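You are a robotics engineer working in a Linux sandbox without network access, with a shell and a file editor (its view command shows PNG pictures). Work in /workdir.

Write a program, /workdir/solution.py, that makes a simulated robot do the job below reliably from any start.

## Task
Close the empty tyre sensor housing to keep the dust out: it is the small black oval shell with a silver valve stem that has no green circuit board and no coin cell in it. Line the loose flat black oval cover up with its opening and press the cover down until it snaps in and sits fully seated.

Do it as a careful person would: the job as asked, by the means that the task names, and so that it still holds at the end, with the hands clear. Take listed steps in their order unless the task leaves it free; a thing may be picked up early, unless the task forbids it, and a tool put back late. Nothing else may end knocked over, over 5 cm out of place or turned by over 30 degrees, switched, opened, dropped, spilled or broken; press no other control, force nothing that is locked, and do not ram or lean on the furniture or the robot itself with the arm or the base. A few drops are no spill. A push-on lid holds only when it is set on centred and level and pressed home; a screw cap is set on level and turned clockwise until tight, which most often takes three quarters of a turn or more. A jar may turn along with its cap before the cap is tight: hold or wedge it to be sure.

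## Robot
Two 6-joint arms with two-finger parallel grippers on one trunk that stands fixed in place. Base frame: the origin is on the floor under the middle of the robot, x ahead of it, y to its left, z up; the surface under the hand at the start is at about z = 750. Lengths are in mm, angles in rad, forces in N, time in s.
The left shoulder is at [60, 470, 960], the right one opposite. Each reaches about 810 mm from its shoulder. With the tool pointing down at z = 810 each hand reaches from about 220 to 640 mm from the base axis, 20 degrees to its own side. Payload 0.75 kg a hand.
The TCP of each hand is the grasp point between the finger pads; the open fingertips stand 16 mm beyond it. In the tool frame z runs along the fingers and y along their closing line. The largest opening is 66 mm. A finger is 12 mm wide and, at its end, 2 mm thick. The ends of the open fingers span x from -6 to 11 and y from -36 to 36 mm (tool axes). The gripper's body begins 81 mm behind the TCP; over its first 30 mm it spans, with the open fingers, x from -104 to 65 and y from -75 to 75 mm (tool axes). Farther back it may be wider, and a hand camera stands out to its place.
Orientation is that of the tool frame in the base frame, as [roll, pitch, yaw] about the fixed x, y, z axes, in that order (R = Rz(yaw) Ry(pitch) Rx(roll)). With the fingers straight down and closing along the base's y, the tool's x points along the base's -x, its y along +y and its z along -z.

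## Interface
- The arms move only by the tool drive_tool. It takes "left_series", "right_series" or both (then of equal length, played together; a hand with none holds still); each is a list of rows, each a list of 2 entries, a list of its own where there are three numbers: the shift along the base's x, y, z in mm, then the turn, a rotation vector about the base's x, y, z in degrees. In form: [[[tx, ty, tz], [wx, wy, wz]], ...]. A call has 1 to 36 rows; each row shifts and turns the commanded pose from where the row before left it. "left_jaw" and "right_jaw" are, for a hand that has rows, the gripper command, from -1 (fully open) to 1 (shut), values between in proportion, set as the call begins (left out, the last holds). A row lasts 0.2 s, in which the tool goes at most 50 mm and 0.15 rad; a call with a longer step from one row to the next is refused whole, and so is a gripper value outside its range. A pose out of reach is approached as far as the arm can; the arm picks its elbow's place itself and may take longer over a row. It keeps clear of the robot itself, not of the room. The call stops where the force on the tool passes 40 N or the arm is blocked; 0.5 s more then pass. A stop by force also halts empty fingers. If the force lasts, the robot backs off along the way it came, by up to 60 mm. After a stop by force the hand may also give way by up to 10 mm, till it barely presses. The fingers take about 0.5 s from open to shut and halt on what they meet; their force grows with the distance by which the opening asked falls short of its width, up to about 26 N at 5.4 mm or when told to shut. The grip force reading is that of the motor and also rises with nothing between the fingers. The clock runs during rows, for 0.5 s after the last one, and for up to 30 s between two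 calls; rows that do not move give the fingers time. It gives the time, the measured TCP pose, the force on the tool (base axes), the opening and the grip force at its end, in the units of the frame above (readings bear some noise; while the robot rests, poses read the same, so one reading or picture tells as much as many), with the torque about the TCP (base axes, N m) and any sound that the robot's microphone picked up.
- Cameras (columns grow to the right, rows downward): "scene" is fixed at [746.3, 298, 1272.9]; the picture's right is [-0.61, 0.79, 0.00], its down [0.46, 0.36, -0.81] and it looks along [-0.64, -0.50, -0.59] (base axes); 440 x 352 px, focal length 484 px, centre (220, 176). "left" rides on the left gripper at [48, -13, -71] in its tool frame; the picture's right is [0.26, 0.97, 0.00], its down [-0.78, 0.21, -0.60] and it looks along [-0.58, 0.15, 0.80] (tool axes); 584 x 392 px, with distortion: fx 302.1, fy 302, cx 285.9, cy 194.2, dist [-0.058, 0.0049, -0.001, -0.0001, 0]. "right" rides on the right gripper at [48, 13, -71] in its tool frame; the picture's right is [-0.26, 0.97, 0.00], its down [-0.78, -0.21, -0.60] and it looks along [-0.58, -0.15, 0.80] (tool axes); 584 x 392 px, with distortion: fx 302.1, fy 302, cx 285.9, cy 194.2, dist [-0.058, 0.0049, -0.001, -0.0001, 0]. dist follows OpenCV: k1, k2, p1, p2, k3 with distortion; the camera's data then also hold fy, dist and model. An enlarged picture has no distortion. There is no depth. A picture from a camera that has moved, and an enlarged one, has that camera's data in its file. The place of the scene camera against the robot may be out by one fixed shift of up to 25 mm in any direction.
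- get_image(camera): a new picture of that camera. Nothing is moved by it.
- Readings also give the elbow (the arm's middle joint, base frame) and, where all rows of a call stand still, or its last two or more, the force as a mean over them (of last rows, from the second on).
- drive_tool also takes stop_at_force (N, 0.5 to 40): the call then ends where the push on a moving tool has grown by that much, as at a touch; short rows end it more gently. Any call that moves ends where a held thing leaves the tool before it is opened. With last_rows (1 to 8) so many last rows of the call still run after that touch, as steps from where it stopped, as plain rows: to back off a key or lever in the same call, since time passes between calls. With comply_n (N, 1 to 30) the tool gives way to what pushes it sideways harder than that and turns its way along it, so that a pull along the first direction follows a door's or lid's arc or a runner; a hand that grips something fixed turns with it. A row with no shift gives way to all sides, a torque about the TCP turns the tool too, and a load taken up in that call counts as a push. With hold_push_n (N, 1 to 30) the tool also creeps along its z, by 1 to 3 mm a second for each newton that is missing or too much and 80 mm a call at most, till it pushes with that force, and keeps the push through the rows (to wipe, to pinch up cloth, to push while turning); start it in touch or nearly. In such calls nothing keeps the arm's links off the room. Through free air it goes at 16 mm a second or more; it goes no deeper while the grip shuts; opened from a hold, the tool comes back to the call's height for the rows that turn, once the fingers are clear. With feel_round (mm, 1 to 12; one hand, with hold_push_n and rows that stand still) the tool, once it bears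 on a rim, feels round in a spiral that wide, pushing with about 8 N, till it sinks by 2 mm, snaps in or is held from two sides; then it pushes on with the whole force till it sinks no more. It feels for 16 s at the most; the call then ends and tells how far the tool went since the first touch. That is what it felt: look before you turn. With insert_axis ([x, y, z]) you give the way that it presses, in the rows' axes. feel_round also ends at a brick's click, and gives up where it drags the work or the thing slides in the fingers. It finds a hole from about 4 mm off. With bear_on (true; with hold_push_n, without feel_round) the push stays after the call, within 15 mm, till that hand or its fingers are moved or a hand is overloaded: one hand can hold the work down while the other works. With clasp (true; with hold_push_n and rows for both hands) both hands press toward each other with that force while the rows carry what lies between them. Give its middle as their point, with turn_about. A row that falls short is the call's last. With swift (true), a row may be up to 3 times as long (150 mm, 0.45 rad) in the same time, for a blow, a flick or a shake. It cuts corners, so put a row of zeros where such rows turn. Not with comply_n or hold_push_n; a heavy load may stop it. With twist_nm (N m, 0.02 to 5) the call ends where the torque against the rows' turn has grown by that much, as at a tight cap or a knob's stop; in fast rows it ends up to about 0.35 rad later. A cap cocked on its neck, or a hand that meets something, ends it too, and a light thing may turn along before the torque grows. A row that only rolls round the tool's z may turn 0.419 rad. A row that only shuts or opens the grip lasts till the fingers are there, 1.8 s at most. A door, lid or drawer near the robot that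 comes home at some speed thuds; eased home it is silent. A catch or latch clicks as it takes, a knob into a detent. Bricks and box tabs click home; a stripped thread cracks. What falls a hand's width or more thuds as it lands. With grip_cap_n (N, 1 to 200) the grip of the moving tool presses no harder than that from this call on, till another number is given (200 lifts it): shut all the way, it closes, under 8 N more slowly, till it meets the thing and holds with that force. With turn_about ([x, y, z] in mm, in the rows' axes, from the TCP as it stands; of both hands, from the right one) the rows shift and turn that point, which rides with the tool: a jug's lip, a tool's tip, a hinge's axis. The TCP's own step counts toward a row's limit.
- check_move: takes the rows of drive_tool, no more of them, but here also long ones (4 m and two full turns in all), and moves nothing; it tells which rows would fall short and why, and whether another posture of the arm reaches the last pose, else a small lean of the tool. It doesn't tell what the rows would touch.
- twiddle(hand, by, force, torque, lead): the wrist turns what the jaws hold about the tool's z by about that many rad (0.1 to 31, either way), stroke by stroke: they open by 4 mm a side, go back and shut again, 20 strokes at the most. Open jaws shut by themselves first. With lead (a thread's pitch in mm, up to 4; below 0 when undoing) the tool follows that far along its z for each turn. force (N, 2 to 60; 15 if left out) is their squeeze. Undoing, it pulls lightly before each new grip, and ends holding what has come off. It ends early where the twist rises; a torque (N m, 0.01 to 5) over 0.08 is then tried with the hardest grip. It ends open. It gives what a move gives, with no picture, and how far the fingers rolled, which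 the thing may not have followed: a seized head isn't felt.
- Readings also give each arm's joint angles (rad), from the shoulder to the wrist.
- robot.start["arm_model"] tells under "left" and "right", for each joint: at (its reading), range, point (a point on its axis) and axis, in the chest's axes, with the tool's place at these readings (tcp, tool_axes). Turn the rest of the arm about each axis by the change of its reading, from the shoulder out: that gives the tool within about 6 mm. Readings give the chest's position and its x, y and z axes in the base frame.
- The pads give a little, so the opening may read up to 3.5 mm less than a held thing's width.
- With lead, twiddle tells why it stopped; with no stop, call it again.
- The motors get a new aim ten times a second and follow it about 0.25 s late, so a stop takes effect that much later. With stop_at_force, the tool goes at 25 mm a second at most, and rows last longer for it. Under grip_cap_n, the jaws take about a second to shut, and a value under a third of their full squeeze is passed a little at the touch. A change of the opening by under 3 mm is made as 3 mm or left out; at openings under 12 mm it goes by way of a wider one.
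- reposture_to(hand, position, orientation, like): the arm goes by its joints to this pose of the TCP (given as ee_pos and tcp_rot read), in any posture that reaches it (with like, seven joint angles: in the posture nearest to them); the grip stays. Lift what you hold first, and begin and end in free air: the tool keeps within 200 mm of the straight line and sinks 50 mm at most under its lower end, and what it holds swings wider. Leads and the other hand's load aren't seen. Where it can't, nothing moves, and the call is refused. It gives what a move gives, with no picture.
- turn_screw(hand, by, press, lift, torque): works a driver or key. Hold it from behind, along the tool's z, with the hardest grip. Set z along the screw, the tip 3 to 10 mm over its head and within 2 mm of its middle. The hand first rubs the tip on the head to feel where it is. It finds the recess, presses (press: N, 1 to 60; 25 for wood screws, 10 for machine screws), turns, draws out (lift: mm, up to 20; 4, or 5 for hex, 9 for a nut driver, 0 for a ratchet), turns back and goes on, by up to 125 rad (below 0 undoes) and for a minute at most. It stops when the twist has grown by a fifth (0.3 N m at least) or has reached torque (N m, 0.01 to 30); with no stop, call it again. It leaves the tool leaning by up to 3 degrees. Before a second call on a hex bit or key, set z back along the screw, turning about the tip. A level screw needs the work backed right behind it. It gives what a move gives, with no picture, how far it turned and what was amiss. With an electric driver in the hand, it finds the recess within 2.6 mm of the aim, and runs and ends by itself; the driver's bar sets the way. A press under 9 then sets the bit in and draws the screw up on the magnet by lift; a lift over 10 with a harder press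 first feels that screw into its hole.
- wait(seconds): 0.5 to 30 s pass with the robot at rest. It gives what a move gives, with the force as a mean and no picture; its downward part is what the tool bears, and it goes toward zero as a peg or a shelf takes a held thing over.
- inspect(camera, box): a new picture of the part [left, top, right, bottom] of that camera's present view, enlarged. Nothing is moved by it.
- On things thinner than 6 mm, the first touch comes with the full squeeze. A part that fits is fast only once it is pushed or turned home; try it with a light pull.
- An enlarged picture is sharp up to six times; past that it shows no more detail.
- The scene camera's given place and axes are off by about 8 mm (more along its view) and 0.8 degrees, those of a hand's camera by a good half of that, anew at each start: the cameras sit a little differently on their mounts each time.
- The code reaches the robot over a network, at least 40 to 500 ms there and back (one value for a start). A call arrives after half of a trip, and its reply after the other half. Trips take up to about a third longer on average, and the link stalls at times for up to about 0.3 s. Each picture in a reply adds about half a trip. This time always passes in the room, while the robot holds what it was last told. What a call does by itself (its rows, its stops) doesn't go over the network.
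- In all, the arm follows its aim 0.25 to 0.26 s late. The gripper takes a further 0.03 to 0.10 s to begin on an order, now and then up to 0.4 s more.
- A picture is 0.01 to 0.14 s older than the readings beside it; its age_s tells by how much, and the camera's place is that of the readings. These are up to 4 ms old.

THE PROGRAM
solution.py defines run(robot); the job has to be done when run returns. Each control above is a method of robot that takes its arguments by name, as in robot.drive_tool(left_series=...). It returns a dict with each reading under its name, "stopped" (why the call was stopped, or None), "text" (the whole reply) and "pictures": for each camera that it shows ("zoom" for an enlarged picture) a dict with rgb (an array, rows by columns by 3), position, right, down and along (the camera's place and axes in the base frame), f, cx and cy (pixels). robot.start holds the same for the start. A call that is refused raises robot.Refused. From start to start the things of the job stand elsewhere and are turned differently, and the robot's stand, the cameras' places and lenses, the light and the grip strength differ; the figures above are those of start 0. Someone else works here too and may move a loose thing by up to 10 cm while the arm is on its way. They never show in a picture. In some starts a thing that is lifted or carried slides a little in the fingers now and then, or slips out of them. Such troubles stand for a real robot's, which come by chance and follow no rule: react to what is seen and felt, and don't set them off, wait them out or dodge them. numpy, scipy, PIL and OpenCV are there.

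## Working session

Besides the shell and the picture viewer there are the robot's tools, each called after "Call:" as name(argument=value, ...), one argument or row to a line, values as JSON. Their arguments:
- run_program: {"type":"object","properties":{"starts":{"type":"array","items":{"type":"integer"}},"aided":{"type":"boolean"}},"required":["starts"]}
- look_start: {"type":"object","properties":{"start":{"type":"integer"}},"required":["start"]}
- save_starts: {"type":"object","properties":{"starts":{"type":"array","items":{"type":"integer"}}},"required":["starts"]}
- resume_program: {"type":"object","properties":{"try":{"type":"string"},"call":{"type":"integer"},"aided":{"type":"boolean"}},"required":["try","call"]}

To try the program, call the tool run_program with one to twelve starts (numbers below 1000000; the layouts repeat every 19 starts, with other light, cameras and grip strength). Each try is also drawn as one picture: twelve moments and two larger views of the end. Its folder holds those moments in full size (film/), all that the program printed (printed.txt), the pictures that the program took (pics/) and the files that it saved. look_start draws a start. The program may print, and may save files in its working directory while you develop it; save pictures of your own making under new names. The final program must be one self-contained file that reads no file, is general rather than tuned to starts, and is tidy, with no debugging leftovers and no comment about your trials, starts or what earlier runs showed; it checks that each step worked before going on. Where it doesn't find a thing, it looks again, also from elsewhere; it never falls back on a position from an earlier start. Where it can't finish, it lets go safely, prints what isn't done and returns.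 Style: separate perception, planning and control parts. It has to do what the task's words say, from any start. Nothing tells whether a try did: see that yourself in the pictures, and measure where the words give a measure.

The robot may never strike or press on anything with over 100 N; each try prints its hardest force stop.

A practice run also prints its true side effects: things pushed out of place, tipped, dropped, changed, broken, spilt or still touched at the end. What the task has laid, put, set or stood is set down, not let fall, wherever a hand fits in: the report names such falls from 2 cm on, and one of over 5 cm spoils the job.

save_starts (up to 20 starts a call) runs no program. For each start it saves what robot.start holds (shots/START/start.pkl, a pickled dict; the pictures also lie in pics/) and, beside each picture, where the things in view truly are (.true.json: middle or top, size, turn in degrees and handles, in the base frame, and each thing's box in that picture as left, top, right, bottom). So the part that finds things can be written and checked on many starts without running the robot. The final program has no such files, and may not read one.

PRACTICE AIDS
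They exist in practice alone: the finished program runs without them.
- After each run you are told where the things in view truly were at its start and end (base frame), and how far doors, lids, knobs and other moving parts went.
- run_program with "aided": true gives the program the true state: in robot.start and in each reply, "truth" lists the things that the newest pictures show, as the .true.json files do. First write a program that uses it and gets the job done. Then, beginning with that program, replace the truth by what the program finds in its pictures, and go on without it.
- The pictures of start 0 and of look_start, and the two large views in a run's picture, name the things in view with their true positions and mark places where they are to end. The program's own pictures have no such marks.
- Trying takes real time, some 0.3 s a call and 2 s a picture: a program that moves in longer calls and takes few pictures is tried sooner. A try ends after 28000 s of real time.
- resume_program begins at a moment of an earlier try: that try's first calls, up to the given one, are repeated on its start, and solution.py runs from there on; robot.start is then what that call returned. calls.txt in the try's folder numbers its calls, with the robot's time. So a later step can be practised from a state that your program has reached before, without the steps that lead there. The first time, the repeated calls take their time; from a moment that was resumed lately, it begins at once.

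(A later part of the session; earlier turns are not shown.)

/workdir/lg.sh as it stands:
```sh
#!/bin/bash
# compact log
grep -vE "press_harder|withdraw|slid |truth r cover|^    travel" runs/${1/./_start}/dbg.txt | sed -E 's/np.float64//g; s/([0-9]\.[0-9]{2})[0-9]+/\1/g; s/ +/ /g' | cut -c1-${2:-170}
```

Call:
run_program(
  starts=[0,1,3,4,5,6,8,9,10,14,16,18],
  aided=true,
)

```text
start 0: the program ran to its end; ended at 344 s after 285 calls; force stops 0; side effects: none; picture: runs/045_start0/film.png
truly, at the start (base frame, mm): empty sensor housing middle [390.0, -135.0, 763.0], turned 67.0 degrees; valve nut middle [380.0, -127.0, 764.0], turned to 0.0 degrees (shut 0.0, open 720.0); sensor cover middle [450.0, 100.0, 751.0], turned -90.0 degrees; spares box lid middle [670.0, 176.0, 898.0], turned to -0.0 degrees (shut 0.0, open 150.0); old coin cell middle [650.0, -156.0, 753.0], turned -77.0 degrees; sensor board middle [656.0, -180.0, 753.0], turned -77.0 degrees; spares box middle [672.0, 185.0, 825.0], turned -21.0 degrees; zip bag flap middle [676.0, -56.0, 752.0], turned to -0.0 degrees (shut 0.0, open 120.0); zip bag middle [687.0, -70.0, 753.0], turned -90.0 degrees; new coin cell middle [699.0, -84.0, 753.0], turned 28.0 degrees; zip bag flap middle [716.0, -157.0, 752.0], turned to -0.0 degrees (shut 0.0, open 120.0)
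truly, at the end (base frame, mm): empty sensor housing middle [401.0, -134.0, 763.0], turned 83.0 degrees; valve nut middle [388.0, -129.0, 764.0], turned to 0.3 degrees (shut 0.0, open 720.0); sensor cover middle [353.0, -51.0, 751.0], turned -89.0 degrees; bare sensor board middle [572.0, -547.0, 753.0], turned -95.0 degrees; tester button middle [600.0, -593.0, 774.0], slid to -0.0 (shut 0.0, open 2.0)
truly, parts that move: valve nut turns from 0 (shut) to 720 (open) degrees: 0 at the start, 0 to 9.1 on the way, 0.3 at the end; spares box lid turns from 0 (shut) to 150 (open) degrees: -0 at the start, -0 to -0 on the way, -0 at the end; zip bag flap turns from 0 (shut) to 120 (open) degrees: -0 at the start, -0 to -0 on the way, -0 at the end; zip bag flap turns from 0 (shut) to 120 (open) degrees: -0 at the start, -0 to -0 on the way, -0 at the end; zip bag flap turns from 0 (shut) to 120 (open) degrees: -0 at the start, -0 to -0 on the way, -0 at the end; lamp switch slides from 0 (shut) to 12 (open) mm: 12 at the start, 12 to 12 on the way, 12 at the end; tester button slides from 0 (shut) to 2 (open) mm: -0 at the start, -0 to -0 on the way, -0 at the end; valve nut turns from 0 (shut) to 720 (open) degrees: 0 at the start, 0 to 0 on the way, 0 at the end
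DROPPED
the right arm stopped in row 4 (right hand): the held thing left the t
the fingers missed the cover at the housing
the fingers missed the cover at the housing
the fingers missed the cover at the housing
the right arm stopped in row 4 (right hand): the held thing left the t
closed False

start 1: the program ran to its end; ended at 194 s after 167 calls; force stops 0; side effects: none; picture: runs/045_start1/film.png
truly, at the start (base frame, mm): empty sensor housing middle [283.0, -98.0, 763.0], turned 52.0 degrees; valve nut middle [275.0, -88.0, 764.0], turned to 0.0 degrees (shut 0.0, open 720.0); spares box lid middle [620.0, 226.0, 898.0], turned to -0.0 degrees (shut 0.0, open 150.0); sensor cover middle [400.0, 150.0, 751.0], turned -90.0 degrees; spares box middle [622.0, 234.0, 825.0], turned -21.0 degrees; old coin cell middle [600.0, -106.0, 753.0], turned -77.0 degrees; sensor board middle [606.0, -131.0, 753.0], turned -77.0 degrees; zip bag flap middle [626.0, -6.0, 752.0], turned to -0.0 degrees (shut 0.0, open 120.0); zip bag middle [637.0, -20.0, 753.0], turned -90.0 degrees; new coin cell middle [649.0, -35.0, 753.0], turned 28.0 degrees; nail brush middle [490.0, 480.0, 767.0], turned -115.0 degrees; thread spool middle [664.0, 218.0, 774.0], turned -90.0 degrees; zip bag flap middle [666.0, -107.0, 752.0], turned to -0.0 degrees (shut 0.0, open 120.0); zip bag middle [675.0, -121.0, 753.0], turned -90.0 degrees; new coin cell middle [684.0, -87.0, 755.0], turned -66.0 degrees; new coin cell middle [688.0, -134.0, 753.0], turned -132.0 degrees
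truly, at the end (base frame, mm): empty sensor housing middle [283.0, -98.0, 763.0], turned 52.0 degrees; lamp switch middle [283.0, 636.0, 786.0], slid to 12.0 (shut 0.0, open 12.0); nail brush middle [490.0, 480.0, 767.0], turned -115.0 degrees; sensor cover middle [299.0, -110.0, 761.0], turned -128.0 degrees; valve nut middle [275.0, -87.0, 764.0], turned to -0.0 degrees (shut 0.0, open 720.0); bare sensor board middle [522.0, -497.0, 753.0], turned -95.0 degrees; tester button middle [550.0, -543.0, 774.0], slid to -0.0 (shut 0.0, open 2.0); new coin cell middle [511.0, -602.0, 753.0], turned -50.0 degrees; spares box lid middle [620.0, 226.0, 898.0], turned to -0.0 degrees (shut 0.0, open 150.0); spares box middle [622.0, 234.0, 825.0], turned -21.0 degrees; cell tester middle [600.0, -535.0, 764.0], turned -90.0 degrees; sponge middle [565.0, 620.0, 766.0]
truly, parts that move: valve nut turns from 0 (shut) to 720 (open) degrees: 0 at the start, 0 to 0 on the way, -0 at the end; spares box lid turns from 0 (shut) to 150 (open) degrees: -0 at the start, -0 to -0 on the way, -0 at the end; zip bag flap turns from 0 (shut) to 120 (open) degrees: -0 at the start, -0 to -0 on the way, -0 at the end; zip bag flap turns from 0 (shut) to 120 (open) degrees: -0 at the start, -0 to -0 on the way, -0 at the end; lamp switch slides from 0 (shut) to 12 (open) mm: 12 at the start, 12 to 12 on the way, 12 at the end; tester button slides from 0 (shut) to 2 (open) mm: -0 at the start, -0 to -0 on the way, -0 at the end; zip bag flap turns from 0 (shut) to 120 (open) degrees: -0 at the start, -0 to -0 on the way, -0 at the end; valve nut turns from 0 (shut) to 720 (open) degrees: 0 at the start, 0 to 0 on the way, 0 at the end
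DROPPED
closed True

start 3: the program ran to its end; ended at 459 s after 354 calls; force stops 0; side effects: none; picture: runs/045_start3/film.png
truly, at the start (base frame, mm): empty sensor housing middle [376.0, -116.0, 763.0], turned 152.0 degrees; sensor cover middle [400.0, 100.0, 751.0], turned -90.0 degrees; spares box lid middle [620.0, 176.0, 898.0], turned to -0.0 degrees (shut 0.0, open 150.0); valve nut middle [367.0, -126.0, 764.0], turned to 0.0 degrees (shut 0.0, open 720.0); spares box middle [622.0, 184.0, 825.0], turned -21.0 degrees; thread spool middle [664.0, 168.0, 774.0], turned -90.0 degrees; nail brush middle [490.0, 430.0, 767.0], turned -115.0 degrees; old coin cell middle [600.0, -156.0, 753.0], turned -77.0 degrees; zip bag flap middle [626.0, -56.0, 752.0], turned to -0.0 degrees (shut 0.0, open 120.0); sensor board middle [606.0, -181.0, 753.0], turned -77.0 degrees; zip bag middle [637.0, -70.0, 753.0], turned -90.0 degrees; old coin cell middle [696.0, -13.0, 755.0], turned -83.0 degrees; new coin cell middle [649.0, -85.0, 753.0], turned 28.0 degrees; open tyre sensor middle [716.0, -24.0, 763.0], turned -83.0 degrees; sensor board middle [699.0, -38.0, 755.0], turned -83.0 degrees; zip bag flap middle [666.0, -157.0, 752.0], turned to -0.0 degrees (shut 0.0, open 120.0)
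truly, at the end (base frame, mm): empty sensor housing middle [378.0, -116.0, 763.0], turned 161.0 degrees; sensor cover middle [398.0, -218.0, 751.0], turned -80.0 degrees; nail brush middle [490.0, 430.0, 767.0], turned -115.0 degrees; valve nut middle [370.0, -127.0, 764.0], turned to 0.0 degrees (shut 0.0, open 720.0); bare sensor board middle [522.0, -547.0, 753.0], turned -95.0 degrees; sponge middle [565.0, 570.0, 766.0]; spares box lid middle [620.0, 176.0, 898.0], turned to -0.0 degrees (shut 0.0, open 150.0); cell tester middle [600.0, -585.0, 764.0], turned -90.0 degrees; spares box middle [622.0, 184.0, 825.0], turned -21.0 degrees
truly, parts that move: spares box lid turns from 0 (shut) to 150 (open) degrees: -0 at the start, -0 to -0 on the way, -0 at the end; valve nut turns from 0 (shut) to 720 (open) degrees: 0 at the start, 0 to 0 on the way, 0 at the end; zip bag flap turns from 0 (shut) to 120 (open) degrees: -0 at the start, -0 to -0 on the way, -0 at the end; zip bag flap turns from 0 (shut) to 120 (open) degrees: -0 at the start, -0 to -0 on the way, -0 at the end; lamp switch slides from 0 (shut) to 12 (open) mm: 12 at the start, 12 to 12 on the way, 12 at the end; tester button slides from 0 (shut) to 2 (open) mm: -0 at the start, -0 to -0 on the way, -0 at the end; zip bag flap turns from 0 (shut) to 120 (open) degrees: -0 at the start, -0 to -0 on the way, -0 at the end; valve nut turns from 0 (shut) to 720 (open) degrees: 0 at the start, 0 to 0 on the way, 0 at the end
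the left arm stopped in row 5 (left hand): the held thing left the too
the left arm stopped in row 4 (left hand): the held thing left the too
DROPPED
the cover lies askew on the housing
the cover is not where it was
the cover is not where it was
closed False

start 4: the program ran to its end; ended at 191 s after 172 calls; force stops 0; side effects: none; picture: runs/045_start4/film.png
truly, at the start (base frame, mm): empty sensor housing middle [381.0, -95.0, 763.0], turned -102.0 degrees; sensor cover middle [400.0, 100.0, 751.0], turned -90.0 degrees; spares box lid middle [620.0, 176.0, 898.0], turned to -0.0 degrees (shut 0.0, open 150.0); spares box middle [622.0, 184.0, 825.0], turned -21.0 degrees; valve nut middle [393.0, -101.0, 764.0], turned to 0.0 degrees (shut 0.0, open 720.0); old coin cell middle [600.0, -156.0, 753.0], turned -77.0 degrees; zip bag flap middle [626.0, -56.0, 752.0], turned to -0.0 degrees (shut 0.0, open 120.0); sensor board middle [606.0, -181.0, 753.0], turned -77.0 degrees; zip bag middle [637.0, -70.0, 753.0], turned -90.0 degrees; old coin cell middle [696.0, -13.0, 755.0], turned -83.0 degrees; new coin cell middle [649.0, -85.0, 753.0], turned 28.0 degrees; open tyre sensor middle [716.0, -24.0, 763.0], turned -83.0 degrees; sensor board middle [699.0, -38.0, 755.0], turned -83.0 degrees
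truly, at the end (base frame, mm): empty sensor housing middle [382.0, -95.0, 763.0], turned -103.0 degrees; nail brush middle [490.0, 430.0, 767.0], turned -115.0 degrees; sensor cover middle [363.0, -90.0, 761.0], turned -103.0 degrees; valve nut middle [393.0, -101.0, 764.0], turned to -0.0 degrees (shut 0.0, open 720.0); bare sensor board middle [522.0, -547.0, 753.0], turned -95.0 degrees; sponge middle [565.0, 570.0, 766.0]; spares box lid middle [620.0, 176.0, 898.0], turned to -0.0 degrees (shut 0.0, open 150.0); marker pen middle [490.0, 680.0, 759.0], turned -15.0 degrees; spares box middle [622.0, 184.0, 825.0], turned -21.0 degrees
truly, parts that move: spares box lid turns from 0 (shut) to 150 (open) degrees: -0 at the start, -0 to -0 on the way, -0 at the end; valve nut turns from 0 (shut) to 720 (open) degrees: 0 at the start, 0 to 0 on the way, -0 at the end; zip bag flap turns from 0 (shut) to 120 (open) degrees: -0 at the start, -0 to -0 on the way, -0 at the end; lamp switch slides from 0 (shut) to 12 (open) mm: 12 at the start, 12 to 12 on the way, 12 at the end; tester button slides from 0 (shut) to 2 (open) mm: -0 at the start, -0 to -0 on the way, -0 at the end; valve nut turns from 0 (shut) to 720 (open) degrees: 0 at the start, 0 to 0 on the way, 0 at the end; valve nut turns from 0 (shut) to 720 (open) degrees: 0 at the start, 0 to 0 on the way, 0 at the end; zip bag flap turns from 0 (shut) to 120 (open) degrees: -0 at the start, -0 to -0 on the way, -0 at the end
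DROPPED
closed True

start 5: the program ran to its end; ended at 254 s after 186 calls; force stops 0; side effects: none; picture: runs/045_start5/film.png
truly, at the start (base frame, mm): empty sensor housing middle [326.0, 21.0, 763.0], turned 22.0 degrees; valve nut middle [324.0, 34.0, 764.0], turned to 0.0 degrees (shut 0.0, open 720.0); sensor cover middle [450.0, 100.0, 751.0], turned -90.0 degrees; nail brush middle [540.0, 430.0, 767.0], turned -115.0 degrees; spares box lid middle [670.0, 176.0, 898.0], turned to -0.0 degrees (shut 0.0, open 150.0); spares box middle [672.0, 184.0, 825.0], turned -21.0 degrees; old coin cell middle [650.0, -156.0, 753.0], turned -77.0 degrees; sensor board middle [656.0, -181.0, 753.0], turned -77.0 degrees; zip bag flap middle [676.0, -56.0, 752.0], turned to -0.0 degrees (shut 0.0, open 120.0); zip bag middle [687.0, -70.0, 753.0], turned -90.0 degrees; sponge middle [615.0, 570.0, 766.0]; new coin cell middle [699.0, -85.0, 753.0], turned 28.0 degrees
truly, at the end (base frame, mm): empty sensor housing middle [327.0, 20.0, 763.0], turned 19.0 degrees; nail brush middle [540.0, 430.0, 767.0], turned -115.0 degrees; valve nut middle [325.0, 33.0, 764.0], turned to 0.0 degrees (shut 0.0, open 720.0); bare sensor board middle [572.0, -547.0, 753.0], turned -95.0 degrees; sensor cover middle [333.0, 2.0, 761.0], turned 19.0 degrees; tester button middle [600.0, -593.0, 774.0], slid to -0.0 (shut 0.0, open 2.0)
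truly, parts that move: valve nut turns from 0 (shut) to 720 (open) degrees: 0 at the start, 0 to 0 on the way, 0 at the end; spares box lid turns from 0 (shut) to 150 (open) degrees: -0 at the start, -0 to -0 on the way, -0 at the end; zip bag flap turns from 0 (shut) to 120 (open) degrees: -0 at the start, -0 to -0 on the way, -0 at the end; lamp switch slides from 0 (shut) to 12 (open) mm: 12 at the start, 12 to 12 on the way, 12 at the end; tester button slides from 0 (shut) to 2 (open) mm: -0 at the start, -0 to -0 on the way, -0 at the end; valve nut turns from 0 (shut) to 720 (open) degrees: 0 at the start, 0 to 0 on the way, 0 at the end; valve nut turns from 0 (shut) to 720 (open) degrees: 0 at the start, 0 to 0 on the way, 0 at the end; valve nut turns from 0 (shut) to 720 (open) degrees: 0 at the start, 0 to 0 on the way, 0 at the end
DROPPED
the fingers missed the cover at the housing
closed True

start 6: the program ran to its end; ended at 329 s after 232 calls; force stops 0; side effects: none; picture: runs/045_start6/film.png
truly, at the start (base frame, mm): empty sensor housing middle [364.0, -33.0, 763.0], turned 93.0 degrees; valve nut middle [351.0, -31.0, 764.0], turned to 0.0 degrees (shut 0.0, open 720.0); sensor cover middle [400.0, 150.0, 751.0], turned -90.0 degrees; spares box lid middle [620.0, 226.0, 898.0], turned to -0.0 degrees (shut 0.0, open 150.0); spares box middle [622.0, 234.0, 825.0], turned -21.0 degrees; old coin cell middle [600.0, -106.0, 753.0], turned -77.0 degrees; sensor board middle [606.0, -131.0, 753.0], turned -77.0 degrees; zip bag flap middle [626.0, -6.0, 752.0], turned to -0.0 degrees (shut 0.0, open 120.0); zip bag middle [637.0, -20.0, 753.0], turned -90.0 degrees; new coin cell middle [649.0, -35.0, 753.0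], turned 28.0 degrees; thread spool middle [664.0, 218.0, 774.0], turned -90.0 degrees; nail brush middle [490.0, 480.0, 767.0], turned -115.0 degrees; zip bag flap middle [666.0, -107.0, 752.0], turned to -0.0 degrees (shut 0.0, open 120.0); new coin cell middle [684.0, -87.0, 755.0], turned -66.0 degrees; zip bag middle [675.0, -121.0, 753.0], turned -90.0 degrees; zip bag middle [699.0, -73.0, 755.0], turned -90.0 degrees
truly, at the end (base frame, mm): empty sensor housing middle [365.0, -32.0, 763.0], turned 93.0 degrees; bare sensor board middle [522.0, -497.0, 753.0], turned -95.0 degrees; tester button middle [550.0, -543.0, 774.0], slid to -0.0 (shut 0.0, open 2.0); spares box lid middle [620.0, 226.0, 898.0], turned to -0.0 degrees (shut 0.0, open 150.0); new coin cell middle [511.0, -602.0, 753.0], turned -50.0 degrees; valve nut middle [352.0, -30.0, 764.0], turned to 0.0 degrees (shut 0.0, open 720.0); sensor cover middle [384.0, -31.0, 761.0], turned 93.0 degrees; spares box middle [622.0, 234.0, 825.0], turned -21.0 degrees; cell tester middle [600.0, -535.0, 764.0], turned -90.0 degrees; reader switch middle [559.0, -630.0, 777.0], slid to 0.0 (shut 0.0, open 12.0)
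truly, parts that move: valve nut turns from 0 (shut) to 720 (open) degrees: 0 at the start, 0 to 0 on the way, 0 at the end; spares box lid turns from 0 (shut) to 150 (open) degrees: -0 at the start, -0 to -0 on the way, -0 at the end; zip bag flap turns from 0 (shut) to 120 (open) degrees: -0 at the start, -0 to -0 on the way, -0 at the end; zip bag flap turns from 0 (shut) to 120 (open) degrees: -0 at the start, -0 to -0 on the way, -0 at the end; lamp switch slides from 0 (shut) to 12 (open) mm: 12 at the start, 12 to 12 on the way, 12 at the end; tester button slides from 0 (shut) to 2 (open) mm: -0 at the start, -0 to -0 on the way, -0 at the end; reader switch slides from 0 (shut) to 12 (open) mm: 0 at the start, 0 to 0 on the way, 0 at the end; valve nut turns from 0 (shut) to 720 (open) degrees: 0 at the start, 0 to 0 on the way, 0 at the end
DROPPED
the right arm stopped in row 4 (right hand): the held thing left the t
closed True

start 8: the program ran to its end; ended at 477 s after 499 calls; force stops 0; side effects: cover tipped; picture: runs/045_start8/film.png
truly, at the start (base frame, mm): empty sensor housing middle [342.0, -159.0, 763.0], turned 59.0 degrees; sensor cover middle [400.0, 50.0, 751.0], turned -90.0 degrees; spares box lid middle [620.0, 126.0, 898.0], turned to -0.0 degrees (shut 0.0, open 150.0); spares box middle [622.0, 134.0, 825.0], turned -21.0 degrees; valve nut middle [332.0, -150.0, 764.0], turned to 0.0 degrees (shut 0.0, open 720.0); nail brush middle [490.0, 380.0, 767.0], turned -115.0 degrees; old coin cell middle [600.0, -206.0, 753.0], turned -77.0 degrees; sensor board middle [606.0, -231.0, 753.0], turned -77.0 degrees; zip bag flap middle [626.0, -106.0, 752.0], turned to -0.0 degrees (shut 0.0, open 120.0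); zip bag middle [637.0, -120.0, 753.0], turned -90.0 degrees; old coin cell middle [696.0, -63.0, 755.0], turned -83.0 degrees; new coin cell middle [649.0, -135.0, 753.0], turned 28.0 degrees; open tyre sensor middle [716.0, -74.0, 763.0], turned -83.0 degrees; sensor board middle [699.0, -88.0, 755.0], turned -83.0 degrees; zip bag flap middle [666.0, -207.0, 752.0], turned to -0.0 degrees (shut 0.0, open 120.0); zip bag middle [675.0, -221.0, 753.0], turned -90.0 degrees
truly, at the end (base frame, mm): empty sensor housing middle [341.0, -159.0, 763.0], turned 60.0 degrees; lamp switch middle [283.0, 536.0, 786.0], slid to 12.0 (shut 0.0, open 12.0); nail brush middle [490.0, 380.0, 767.0], turned -115.0 degrees; valve nut middle [332.0, -150.0, 764.0], turned to -0.0 degrees (shut 0.0, open 720.0); sensor cover middle [391.0, -150.0, 759.0], turned -121.0 degrees; sponge middle [565.0, 520.0, 766.0]; marker pen middle [490.0, 630.0, 759.0], turned -15.0 degrees; bare sensor board middle [522.0, -597.0, 753.0], turned -95.0 degrees; sensor board middle [606.0, -231.0, 753.0], turned -77.0 degrees; old coin cell middle [600.0, -206.0, 753.0], turned -77.0 degrees
truly, parts that move: spares box lid turns from 0 (shut) to 150 (open) degrees: -0 at the start, -0 to -0 on the way, -0 at the end; valve nut turns from 0 (shut) to 720 (open) degrees: 0 at the start, 0 to 0 on the way, -0 at the end; zip bag flap turns from 0 (shut) to 120 (open) degrees: -0 at the start, -0 to -0 on the way, -0 at the end; zip bag flap turns from 0 (shut) to 120 (open) degrees: -0 at the start, -0 to -0 on the way, -0 at the end; lamp switch slides from 0 (shut) to 12 (open) mm: 12 at the start, 12 to 12 on the way, 12 at the end; zip bag flap turns from 0 (shut) to 120 (open) degrees: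 -0 at the start, -0 to -0 on the way, -0 at the end; tester button slides from 0 (shut) to 2 (open) mm: -0 at the start, -0 to -0 on the way, -0 at the end; valve nut turns from 0 (shut) to 720 (open) degrees: 0 at the start, 0 to 0 on the way, 0 at the end
DROPPED
the cover was not found
the cover was not found
the cover was not found
the cover was not found
the cover was not found
closed False

start 9: the program ran to its end; ended at 205 s after 175 calls; force stops 0; side effects: none; picture: runs/045_start9/film.png
truly, at the start (base frame, mm): empty sensor housing middle [376.0, -121.0, 763.0], turned -171.0 degrees; valve nut middle [375.0, -134.0, 764.0], turned to 0.0 degrees (shut 0.0, open 720.0); sensor cover middle [400.0, 150.0, 751.0], turned -90.0 degrees; spares box lid middle [620.0, 226.0, 898.0], turned to -0.0 degrees (shut 0.0, open 150.0); sensor board middle [606.0, -131.0, 753.0], turned -77.0 degrees; old coin cell middle [600.0, -106.0, 753.0], turned -77.0 degrees; spares box middle [622.0, 234.0, 825.0], turned -21.0 degrees; zip bag flap middle [666.0, -107.0, 752.0], turned to -0.0 degrees (shut 0.0, open 120.0); zip bag middle [675.0, -121.0, 753.0], turned -90.0 degrees; new coin cell middle [688.0, -134.0, 753.0], turned -132.0 degrees; new coin cell middle [684.0, -87.0, 755.0], turned -66.0 degrees; zip bag middle [699.0, -73.0, 755.0], turned -90.0 degrees; bare sensor board middle [522.0, -497.0, 753.0], turned -95.0 degrees; zip bag flap middle [710.0, -61.0, 755.0], turned to -0.0 degrees (shut 0.0, open 120.0); thread spool middle [664.0, 218.0, 774.0], turned -90.0 degrees; zip bag middle [730.0, -133.0, 753.0], turned -90.0 degrees
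truly, at the end (base frame, mm): empty sensor housing middle [377.0, -120.0, 763.0], turned -171.0 degrees; valve nut middle [375.0, -133.0, 764.0], turned to 0.0 degrees (shut 0.0, open 720.0); bare sensor board middle [522.0, -497.0, 753.0], turned -95.0 degrees; sensor cover middle [374.0, -101.0, 761.0], turned -170.0 degrees; tester button middle [550.0, -543.0, 774.0], slid to -0.0 (shut 0.0, open 2.0); spares box lid middle [620.0, 226.0, 898.0], turned to -0.0 degrees (shut 0.0, open 150.0); spares box middle [622.0, 234.0, 825.0], turned -21.0 degrees; cell tester middle [600.0, -535.0, 764.0], turned -90.0 degrees
truly, parts that move: valve nut turns from 0 (shut) to 720 (open) degrees: 0 at the start, 0 to 0 on the way, 0 at the end; spares box lid turns from 0 (shut) to 150 (open) degrees: -0 at the start, -0 to -0 on the way, -0 at the end; zip bag flap turns from 0 (shut) to 120 (open) degrees: -0 at the start, -0 to -0 on the way, -0 at the end; zip bag flap turns from 0 (shut) to 120 (open) degrees: -0 at the start, -0 to -0 on the way, -0 at the end; lamp switch slides from 0 (shut) to 12 (open) mm: 12 at the start, 12 to 12 on the way, 12 at the end; tester button slides from 0 (shut) to 2 (open) mm: -0 at the start, -0 to -0 on the way, -0 at the end; zip bag flap turns from 0 (shut) to 120 (open) degrees: -0 at the start, -0 to -0 on the way, -0 at the end; valve nut turns from 0 (shut) to 720 (open) degrees: 0 at the start, 0 to 0 on the way, 0 at the end
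DROPPED
closed True

start 10: the program ran to its end; ended at 231 s after 185 calls; force stops 0; side effects: none; picture: runs/045_start10/film.png
truly, at the start (base frame, mm): empty sensor housing middle [334.0, 29.0, 763.0], turned -104.0 degrees; valve nut middle [345.0, 23.0, 764.0], turned to 0.0 degrees (shut 0.0, open 720.0); sensor cover middle [400.0, 100.0, 751.0], turned -90.0 degrees; spares box lid middle [620.0, 176.0, 898.0], turned to -0.0 degrees (shut 0.0, open 150.0); nail brush middle [490.0, 430.0, 767.0], turned -115.0 degrees; spares box middle [622.0, 184.0, 825.0], turned -21.0 degrees; thread spool middle [629.0, 203.0, 774.0], turned -90.0 degrees; old coin cell middle [600.0, -156.0, 753.0], turned -77.0 degrees; zip bag flap middle [626.0, -56.0, 752.0], turned to -0.0 degrees (shut 0.0, open 120.0); sensor board middle [606.0, -181.0, 753.0], turned -77.0 degrees; zip bag middle [637.0, -70.0, 753.0], turned -90.0 degrees; new coin cell middle [649.0, -85.0, 753.0], turned 28.0 degrees; sponge middle [565.0, 570.0, 766.0]; zip bag flap middle [666.0, -157.0, 752.0], turned to -0.0 degrees (shut 0.0, open 120.0); old coin cell middle [696.0, -13.0, 755.0], turned -83.0 degrees; new coin cell middle [684.0, -137.0, 755.0], turned -66.0 degrees
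truly, at the end (base frame, mm): empty sensor housing middle [334.0, 29.0, 763.0], turned -104.0 degrees; bare sensor board middle [522.0, -547.0, 753.0], turned -95.0 degrees; sponge middle [565.0, 570.0, 766.0]; tester button middle [550.0, -593.0, 774.0], slid to -0.0 (shut 0.0, open 2.0); sensor cover middle [315.0, 33.0, 761.0], turned -104.0 degrees; spares box lid middle [620.0, 176.0, 898.0], turned to -0.0 degrees (shut 0.0, open 150.0); valve nut middle [346.0, 22.0, 764.0], turned to 0.0 degrees (shut 0.0, open 720.0); new coin cell middle [511.0, -652.0, 753.0], turned -50.0 degrees; marker pen middle [490.0, 680.0, 759.0], turned -15.0 degrees; spares box middle [622.0, 184.0, 825.0], turned -21.0 degrees
truly, parts that move: valve nut turns from 0 (shut) to 720 (open) degrees: 0 at the start, 0 to 0 on the way, 0 at the end; spares box lid turns from 0 (shut) to 150 (open) degrees: -0 at the start, -0 to -0 on the way, -0 at the end; zip bag flap turns from 0 (shut) to 120 (open) degrees: -0 at the start, -0 to -0 on the way, -0 at the end; zip bag flap turns from 0 (shut) to 120 (open) degrees: -0 at the start, -0 to -0 on the way, -0 at the end; lamp switch slides from 0 (shut) to 12 (open) mm: 12 at the start, 12 to 12 on the way, 12 at the end; tester button slides from 0 (shut) to 2 (open) mm: -0 at the start, -0 to -0 on the way, -0 at the end; zip bag flap turns from 0 (shut) to 120 (open) degrees: -0 at the start, -0 to -0 on the way, -0 at the end; valve nut turns from 0 (shut) to 720 (open) degrees: 0 at the start, 0 to 0 on the way, 0 at the end
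the left arm stopped in row 4 (left hand): the held thing left the too
DROPPED
closed True

start 14: the program ran to its end; ended at 159 s after 131 calls; force stops 0; side effects: none; picture: runs/045_start14/film.png
truly, at the start (base frame, mm): empty sensor housing middle [423.0, -122.0, 763.0], turned -167.0 degrees; valve nut middle [423.0, -135.0, 764.0], turned to 0.0 degrees (shut 0.0, open 720.0); sensor cover middle [400.0, 100.0, 751.0], turned -90.0 degrees; spares box lid middle [620.0, 176.0, 898.0], turned to -0.0 degrees (shut 0.0, open 150.0); old coin cell middle [600.0, -156.0, 753.0], turned -77.0 degrees; sensor board middle [606.0, -180.0, 753.0], turned -77.0 degrees; spares box middle [622.0, 185.0, 825.0], turned -21.0 degrees; zip bag flap middle [626.0, -56.0, 752.0], turned to -0.0 degrees (shut 0.0, open 120.0); zip bag flap middle [666.0, -157.0, 752.0], turned to -0.0 degrees (shut 0.0, open 120.0); new coin cell middle [649.0, -84.0, 753.0], turned 28.0 degrees; zip bag middle [637.0, -70.0, 753.0], turned -90.0 degrees; zip bag middle [675.0, -171.0, 753.0], turned -90.0 degrees; nail brush middle [490.0, 430.0, 767.0], turned -115.0 degrees; new coin cell middle [684.0, -137.0, 755.0], turned -65.0 degrees; thread spool middle [664.0, 168.0, 774.0], turned -90.0 degrees; new coin cell middle [688.0, -184.0, 753.0], turned -132.0 degrees
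truly, at the end (base frame, mm): empty sensor housing middle [423.0, -122.0, 763.0], turned -167.0 degrees; nail brush middle [490.0, 430.0, 767.0], turned -115.0 degrees; valve nut middle [423.0, -135.0, 764.0], turned to 0.0 degrees (shut 0.0, open 720.0); bare sensor board middle [522.0, -547.0, 753.0], turned -95.0 degrees; sensor cover middle [403.0, -66.0, 751.0], turned -166.0 degrees; tester button middle [550.0, -593.0, 774.0], slid to -0.0 (shut 0.0, open 2.0); sponge middle [565.0, 570.0, 766.0]; spares box lid middle [620.0, 176.0, 898.0], turned to -0.0 degrees (shut 0.0, open 150.0); new coin cell middle [511.0, -652.0, 753.0], turned -50.0 degrees; spares box middle [622.0, 185.0, 825.0], turned -21.0 degrees
truly, parts that move: valve nut turns from 0 (shut) to 720 (open) degrees: 0 at the start, 0 to 0 on the way, 0 at the end; spares box lid turns from 0 (shut) to 150 (open) degrees: -0 at the start, -0 to -0 on the way, -0 at the end; zip bag flap turns from 0 (shut) to 120 (open) degrees: -0 at the start, -0 to -0 on the way, -0 at the end; zip bag flap turns from 0 (shut) to 120 (open) degrees: -0 at the start, -0 to -0 on the way, -0 at the end; zip bag flap turns from 0 (shut) to 120 (open) degrees: -0 at the start, -0 to -0 on the way, -0 at the end; lamp switch slides from 0 (shut) to 12 (open) mm: 12 at the start, 12 to 12 on the way, 12 at the end; tester button slides from 0 (shut) to 2 (open) mm: -0 at the start, -0 to -0 on the way, -0 at the end; zip bag flap turns from 0 (shut) to 120 (open) degrees: -0 at the start, -0 to -0 on the way, -0 at the end
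DROPPED
the cover at the housing is not where it was
the cover at the housing is not where it was
the cover at the housing is not where it was
the cover at the housing is not where it was
the cover at the housing is not where it was
closed False

start 16: the program ran to its end; ended at 252 s after 203 calls; force stops 0; side effects: none; picture: runs/045_start16/film.png
truly, at the start (base frame, mm): empty sensor housing middle [370.0, -152.0, 763.0], turned -121.0 degrees; valve nut middle [380.0, -161.0, 764.0], turned to 0.0 degrees (shut 0.0, open 720.0); sensor cover middle [400.0, 50.0, 751.0], turned -90.0 degrees; old coin cell middle [600.0, -206.0, 753.0], turned -77.0 degrees; sensor board middle [606.0, -230.0, 753.0], turned -77.0 degrees; spares box lid middle [620.0, 126.0, 898.0], turned to -0.0 degrees (shut 0.0, open 150.0); zip bag flap middle [666.0, -207.0, 752.0], turned to -0.0 degrees (shut 0.0, open 120.0); new coin cell middle [649.0, -134.0, 753.0], turned 28.0 degrees; zip bag middle [675.0, -221.0, 753.0], turned -90.0 degrees; spares box middle [622.0, 135.0, 825.0], turned -21.0 degrees; new coin cell middle [688.0, -234.0, 753.0], turned -132.0 degrees; new coin cell middle [684.0, -187.0, 755.0], turned -65.0 degrees; zip bag middle [699.0, -173.0, 755.0], turned -90.0 degrees; zip bag flap middle [710.0, -161.0, 755.0], turned to -0.0 degrees (shut 0.0, open 120.0); zip bag middle [730.0, -233.0, 753.0], turned -90.0 degrees; nail brush middle [490.0, 380.0, 767.0], turned -115.0 degrees
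truly, at the end (base frame, mm): empty sensor housing middle [403.0, -180.0, 763.0], turned -122.0 degrees; lamp switch middle [283.0, 536.0, 786.0], slid to 12.0 (shut 0.0, open 12.0); nail brush middle [490.0, 380.0, 767.0], turned -115.0 degrees; valve nut middle [412.0, -190.0, 764.0], turned to 0.0 degrees (shut 0.0, open 720.0); sensor cover middle [387.0, -170.0, 761.0], turned 59.0 degrees; sponge middle [565.0, 520.0, 766.0]; marker pen middle [490.0, 630.0, 759.0], turned -15.0 degrees; bare sensor board middle [522.0, -597.0, 753.0], turned -95.0 degrees
truly, parts that move: valve nut turns from 0 (shut) to 720 (open) degrees: 0 at the start, 0 to 0 on the way, 0 at the end; spares box lid turns from 0 (shut) to 150 (open) degrees: -0 at the start, -0 to -0 on the way, -0 at the end; zip bag flap turns from 0 (shut) to 120 (open) degrees: -0 at the start, -0 to -0 on the way, -0 at the end; zip bag flap turns from 0 (shut) to 120 (open) degrees: -0 at the start, -0 to -0 on the way, -0 at the end; lamp switch slides from 0 (shut) to 12 (open) mm: 12 at the start, 12 to 12 on the way, 12 at the end; tester button slides from 0 (shut) to 2 (open) mm: -0 at the start, -0 to -0 on the way, -0 at the end; valve nut turns from 0 (shut) to 720 (open) degrees: 0 at the start, 0 to 0 on the way, 0 at the end; valve nut turns from 0 (shut) to 720 (open) degrees: 0 at the start, 0 to 0 on the way, 0 at the end
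DROPPED
closed True

start 18: the program ran to its end; ended at 230 s after 173 calls; force stops 0; side effects: none; picture: runs/045_start18/film.png
truly, at the start (base frame, mm): empty sensor housing middle [397.0, -160.0, 763.0], turned -141.0 degrees; valve nut middle [403.0, -172.0, 764.0], turned to 0.0 degrees (shut 0.0, open 720.0); sensor cover middle [400.0, 100.0, 751.0], turned -90.0 degrees; old coin cell middle [600.0, -156.0, 753.0], turned -77.0 degrees; sensor board middle [606.0, -181.0, 753.0], turned -77.0 degrees; spares box lid middle [620.0, 176.0, 898.0], turned to -0.0 degrees (shut 0.0, open 150.0); zip bag flap middle [666.0, -157.0, 752.0], turned to -0.0 degrees (shut 0.0, open 120.0); new coin cell middle [649.0, -85.0, 753.0], turned 28.0 degrees; zip bag middle [675.0, -171.0, 753.0], turned -90.0 degrees; new coin cell middle [684.0, -137.0, 755.0], turned -66.0 degrees; new coin cell middle [688.0, -184.0, 753.0], turned -132.0 degrees; spares box middle [622.0, 184.0, 825.0], turned -21.0 degrees; zip bag middle [699.0, -123.0, 755.0], turned -90.0 degrees; zip bag flap middle [710.0, -111.0, 755.0], turned to -0.0 degrees (shut 0.0, open 120.0)
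truly, at the end (base frame, mm): empty sensor housing middle [397.0, -159.0, 763.0], turned -141.0 degrees; nail brush middle [490.0, 430.0, 767.0], turned -115.0 degrees; valve nut middle [403.0, -172.0, 764.0], turned to 0.0 degrees (shut 0.0, open 720.0); sensor cover middle [385.0, -145.0, 761.0], turned -141.0 degrees; bare sensor board middle [522.0, -547.0, 753.0], turned -95.0 degrees; tester button middle [550.0, -593.0, 774.0], slid to -0.0 (shut 0.0, open 2.0); sponge middle [565.0, 570.0, 766.0]; spares box lid middle [620.0, 176.0, 898.0], turned to -0.0 degrees (shut 0.0, open 150.0); marker pen middle [490.0, 680.0, 759.0], turned -15.0 degrees; spares box middle [622.0, 184.0, 825.0], turned -21.0 degrees
truly, parts that move: valve nut turns from 0 (shut) to 720 (open) degrees: 0 at the start, 0 to 0 on the way, 0 at the end; spares box lid turns from 0 (shut) to 150 (open) degrees: -0 at the start, -0 to -0 on the way, -0 at the end; zip bag flap turns from 0 (shut) to 120 (open) degrees: -0 at the start, -0 to -0 on the way, -0 at the end; zip bag flap turns from 0 (shut) to 120 (open) degrees: -0 at the start, -0 to -0 on the way, -0 at the end; zip bag flap turns from 0 (shut) to 120 (open) degrees: -0 at the start, -0 to -0 on the way, -0 at the end; lamp switch slides from 0 (shut) to 12 (open) mm: 12 at the start, 12 to 12 on the way, 12 at the end; tester button slides from 0 (shut) to 2 (open) mm: -0 at the start, -0 to -0 on the way, -0 at the end; zip bag flap turns from 0 (shut) to 120 (open) degrees: -0 at the start, -0 to -0 on the way, -0 at the end
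DROPPED
closed True
```

```bash
cd /workdir && echo == 0; ./lg.sh 045.0 140 | sed -n '/DROPPED/,$p' | grep -vE "truth|call " | head -36;  echo == 14; ./lg.sh 045.14 140 | sed -n '/DROPPED/,$p' | head -7; echo == 8; ./lg.sh 045.8 140 | sed -n '/DROPPED/,$p' | head -14; echo == 3;  ./lg.sh 045.3 140 | sed -n '/DROPPED/,$p' | grep -E "SETBACK|INSPECT|grip_place|grip 0|no " 
```

```text
== 0
SETBACK DROPPED
[22] c92 r clear_housing cove mark rel [ -62.56 -0.77 -98.22 0.19 0.31 -175.89] abs [ 413. -128.7 760.2] 69.0 [0. 0.]
[22] c92 r clear_housing hous 18/24 rel [-46.58 -0.8 -98.43 -2.29 -0.06 0.11] abs [ 406.2 -143.2 760. ] -115.0 [-2.5 0.1]
[23] c94 r clear_housing cove mark rel [ 0.57 -1.75 -84.21 0.27 0.23 179.81] abs [ 410.7 -129.8 760.2] 69.0 [0. 0.]
 grip_place -22 [-15.98 0.06 0.24 0. 0. 4. ] 3.29
[24] c96 r take_off<clear_hou cove mark rel [ 22.6 -1.79 -60.45 -0.45 0.31 177.21] abs [ 411. -130.6 760.2] 66.0 [0. 0.]
[25] c98 r take_off<clear_hou cove mark rel [ 22.62 2.32 -38.94 -18.18 -0.73 -173.05] abs [ 412.6 -131.6 756.3] 72.0 [ -0. -12.]
 settle 100 [-0.12 0.3 -1.85 0.12 -0. 0.4 ]
 touch moved [ 0.33 0.39 -15.9 -0.02 -0.05 0.11] z 750.72 [0.74, 0.24, 7.27]
 touch moved [-0.12 0.01 0.1 0.02 0.05 -0. ] z 750.82 [-0.54, -0.93, 9.17]
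 grip 0 -> 25.1 [-5.14 2.38 -0.48]
 grip 0 -> 24.3 [ 0.13 0.09 -0. ]
 touch moved [-0.72 0.05 -3.28 -0.17 0.11 0.12] z 762.85 [-11.61, -14.52, 7.49]
 grip 40 -> 40.5 [-0.32 -1.06 -3.28]
[27] c123 r scan<survey hous 75/87 rel [-148.01 41.46 -227.96 -0.73 -1.44 69.17] abs [ 399.1 -147.2 755.5] -110.9 [-1.4 0.2]
[28] c124 r scan<survey cove 0.99 rel [-139.22 -69.07 -235.17 0.24 -0.98 -90.61] abs [390.5 -36.5 750. ] 89.3 [ 0.5 -1.4]
[29] c126 r overlook<draw_near hous 73/87 rel [-50.52 4.78 -94.52 -2.1 1.2 -0.53] abs [ 404.5 -142.6 759.8] -111.5 [-2.1 1.1]
[30] c128 r overlook<draw_near cove 1.0 rel [ -49.34 2.34 -105.81 2. 1.75 179.4 ] abs [393.3 -32. 751.4] 88.4 [ 1. -1.]
[31] c130 r pick_up<fetch cove 1.0 rel [-17.14 -2.14 -43.79 0.27 -0.67 179.71] abs [395.9 -35.3 751.8] 88.4 [-0.3 -0.3]
[32] c132 r pick_up<fetch cove 0.99 rel [-18.87 0.12 -19.23 -0.42 -0. 179.53] abs [396.5 -36. 752.3] 88.2 [0.1 0.3]
 settle 135 [ 0.65 -0.18 -0.18 -0.14 0.17 0.27]
[33] c136 r pick_up<fetch cove 1.0 rel [ -18.33 0.62 -8.65 -0.05 -0.89 -179.69] abs [396.6 -35.9 751.9] 88.2 [ 0.4 -0.2]
 touch moved [-0.53 -0.55 -6.18 -0.17 0.12 -0. ] z 750.31 [-3.93, -5.91, 8.51]
[34] c139 r pick_up<fetch cove 0.98 rel [ -19.16 1.62 2.05 -0.05 -1.01 -179.8 ] abs [397. -36.6 752.3] 88.1 [0.3 0.1]
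 grip 0 -> 28.1 [-3.98 0.97 0.01]
 grip 0 -> 27.4 [0.08 0.2 0.1 ]
[35] c146 r measure_hold<pick_ cove 0.93 rel [-20.32 1.25 1.95 -0.45 0.04 -4.15] abs [393.2 -32.9 793.9] -96.0 [0.2 0.1]
SETBACK the right arm stopped in row 4 (right hand): the held thing left the tool; the commanded pose is now the measured one
[36] c152 r clear_housing cove mark rel [ -66.28 -20.24 -98.46 8.65 -31.5 -146.61] abs [ 397.6 -118. 761.2] 99.0 [24. -0.]
[36] c152 r clear_housing hous 37/47 rel [-45.79 -5.09 -98.91 -2.04 0.44 0.56] abs [ 404.1 -142.6 760.7] -110.9 [-1.8 0.6]
[37] c154 r clear_housing cove mark rel [ 5.16 -4.39 -88.03 0.43 -0.33 -176.58] abs [ 393.7 -121.9 760.2] 102.0 [0. 0.]
 grip_place -22 [-20.64 -14.95 0.46 0. 0. 29.94] 7.52
[38] c156 r take_off<clear_hou cove mark rel [ 21.66 -0.98 -64.84 18.78 -0.19 178.72] abs [ 394.4 -123. 756.3] 102.0 [ 0. -12.]
[39] c158 r take_off<clear_hou cove mark rel [ 21.27 2.36 -31.39 18.6 -0.09 178.73] abs [ 396.3 -123.5 756.3] 102.0 [ 0. -12.]
 settle 160 [ 0.14 -0.2 -1.86 0.23 -0.28 0.09]
 touch moved [ 1.28 1.05 -15.51 0.17 -0.26 0.12] z 750.54 [-3.72, -4.79, 7.2]
== 14
SETBACK DROPPED
[22] c87 r clear_housing cove mark rel [ -36.88 -31.61 -112.51 -0.36 0.05 179.8 ] abs [407.6 -73. 749.5] 9.0 [0. 0.]
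[22] c87 r clear_housing hous 74/87 rel [ -43.38 7.88 -103.8 -0.45 -1.9 179.59] abs [ 420.3 -110.9 758.3] 8.8 [-1.2 0.1]
[23] c89 r clear_housing cove mark rel [ 3.4 -3.21 -88.67 0.45 0.32 -179.97] abs [404.6 -70.2 749.5] 9.0 [0. 0.]
 grip_place None [ -6.74 39.44 -8.76 -0. -0. -179.8 ] False
[24] no resting cover
SETBACK the cover at the housing is not where it was
== 8
SETBACK DROPPED
[22] c90 r clear_housing cove mark rel [ -44.67 36.53 -103.5 0.62 37.17 174.2 ] abs [ 390.7 -177.1 755.2] 60.0 [24. 0.]
[22] c90 r clear_housing hous 68/79 rel [-39.43 9.53 -99.27 3.76 0.42 -0.93] abs [ 364.4 -169. 759.3] -119.0 [3.9 0.4]
[23] c92 r clear_housing cove mark rel [ 0.59 -1.41 -85.44 0.97 36.95 173.14] abs [ 387.7 -178.8 755.2] 57.0 [24. 0.]
 grip_place None [-5.67 26.93 -4.19 0. 0. -1. ] False
[24] c94 r come_down<clear_ho cove mark rel [ -41. -9.94 -59.41 1.14 -36.87 -173.19] abs [ 384.6 -177. 755.2] 60.0 [24. 0.]
[25] c96 r come_down<clear_ho cove mark rel [ -41.14 -8.45 -34.2 0.44 -37.24 -175.89] abs [ 382.7 -174.7 755.2] 60.0 [24. 0.]
 grip 0 -> 0.0 [-1.02 -0.16 -1.18]
 settle 104 [-0.22 -0.92 -0.66 -0.14 0.11 0.09]
 touch moved [ -0.87 -0.85 -13.27 -0.19 0.24 -0. ] z 749.53 [-1.27, -0.73, 6.0]
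 truth housing [341.0, -159.0, 763.0] 60.0 0 [750.0, 776.0]
 touch moved [20.19 33.94 0.07 -0.54 0.44 0.11] z 749.6 [-11.46, -12.63, 7.32]
 grip 40 -> 40.0 [-0.13 0.12 0.1 ]
[26] no resting cover
== 3
SETBACK DROPPED
 grip_place -13.01 [ 5.09 3.74 5.3 -0. -0. -173.42] -6.17
 grip 0 -> 29.4 [ 0.09 -0.23 0.3 ]
 grip 0 -> 29.4 [0.1 0.1 0. ]
 grip 0 -> 29.4 [0. 0.1 0. ]
 grip 0 -> 26.9 [0. 0.2 0. ]
 grip 0 -> 27.8 [-0.93 0.07 -0.49]
 grip 0 -> 26.9 [-0.11 0. 0. ]
 INSPECT [-1.14 1.34 2.54 0.46 -0.04 -0.41] 0.65 True
SETBACK the cover lies askew on the housing
 grip_place -18.5 [ 0. 0. 2.5 0. 0. 180. ] -0.85
 grip 0 -> 30.4 [-0.02 1. 0.22]
 grip 0 -> 30.4 [0. 0. 0.]
 grip 0 -> 30.4 [0.1 0. 0. ]
 grip 0 -> 29.8 [ 0.12 0.17 -0.11]
 grip 0 -> 27.2 [-0.41 -0.21 -0.3 ]
 grip 0 -> 26.2 [-0.11 0.01 0.01]
[72] no cover [0.25, 0.0]
SETBACK the cover is not where it was
 grip_place 0 [ 46.08 -92.01 -6.63 0. 0. -64.44] 39.47
 grip 0 -> 32.0 [-3.74 -0.67 -0.38]
 grip 0 -> 29.8 [-0.95 0.08 0.01]
 grip 0 -> 29.4 [-0.1 -0.03 0.01]
 grip 0 -> 26.9 [2. 1.22 0.36]
[81] no cover [0.25, 0.0]
SETBACK the cover is not where it was
```

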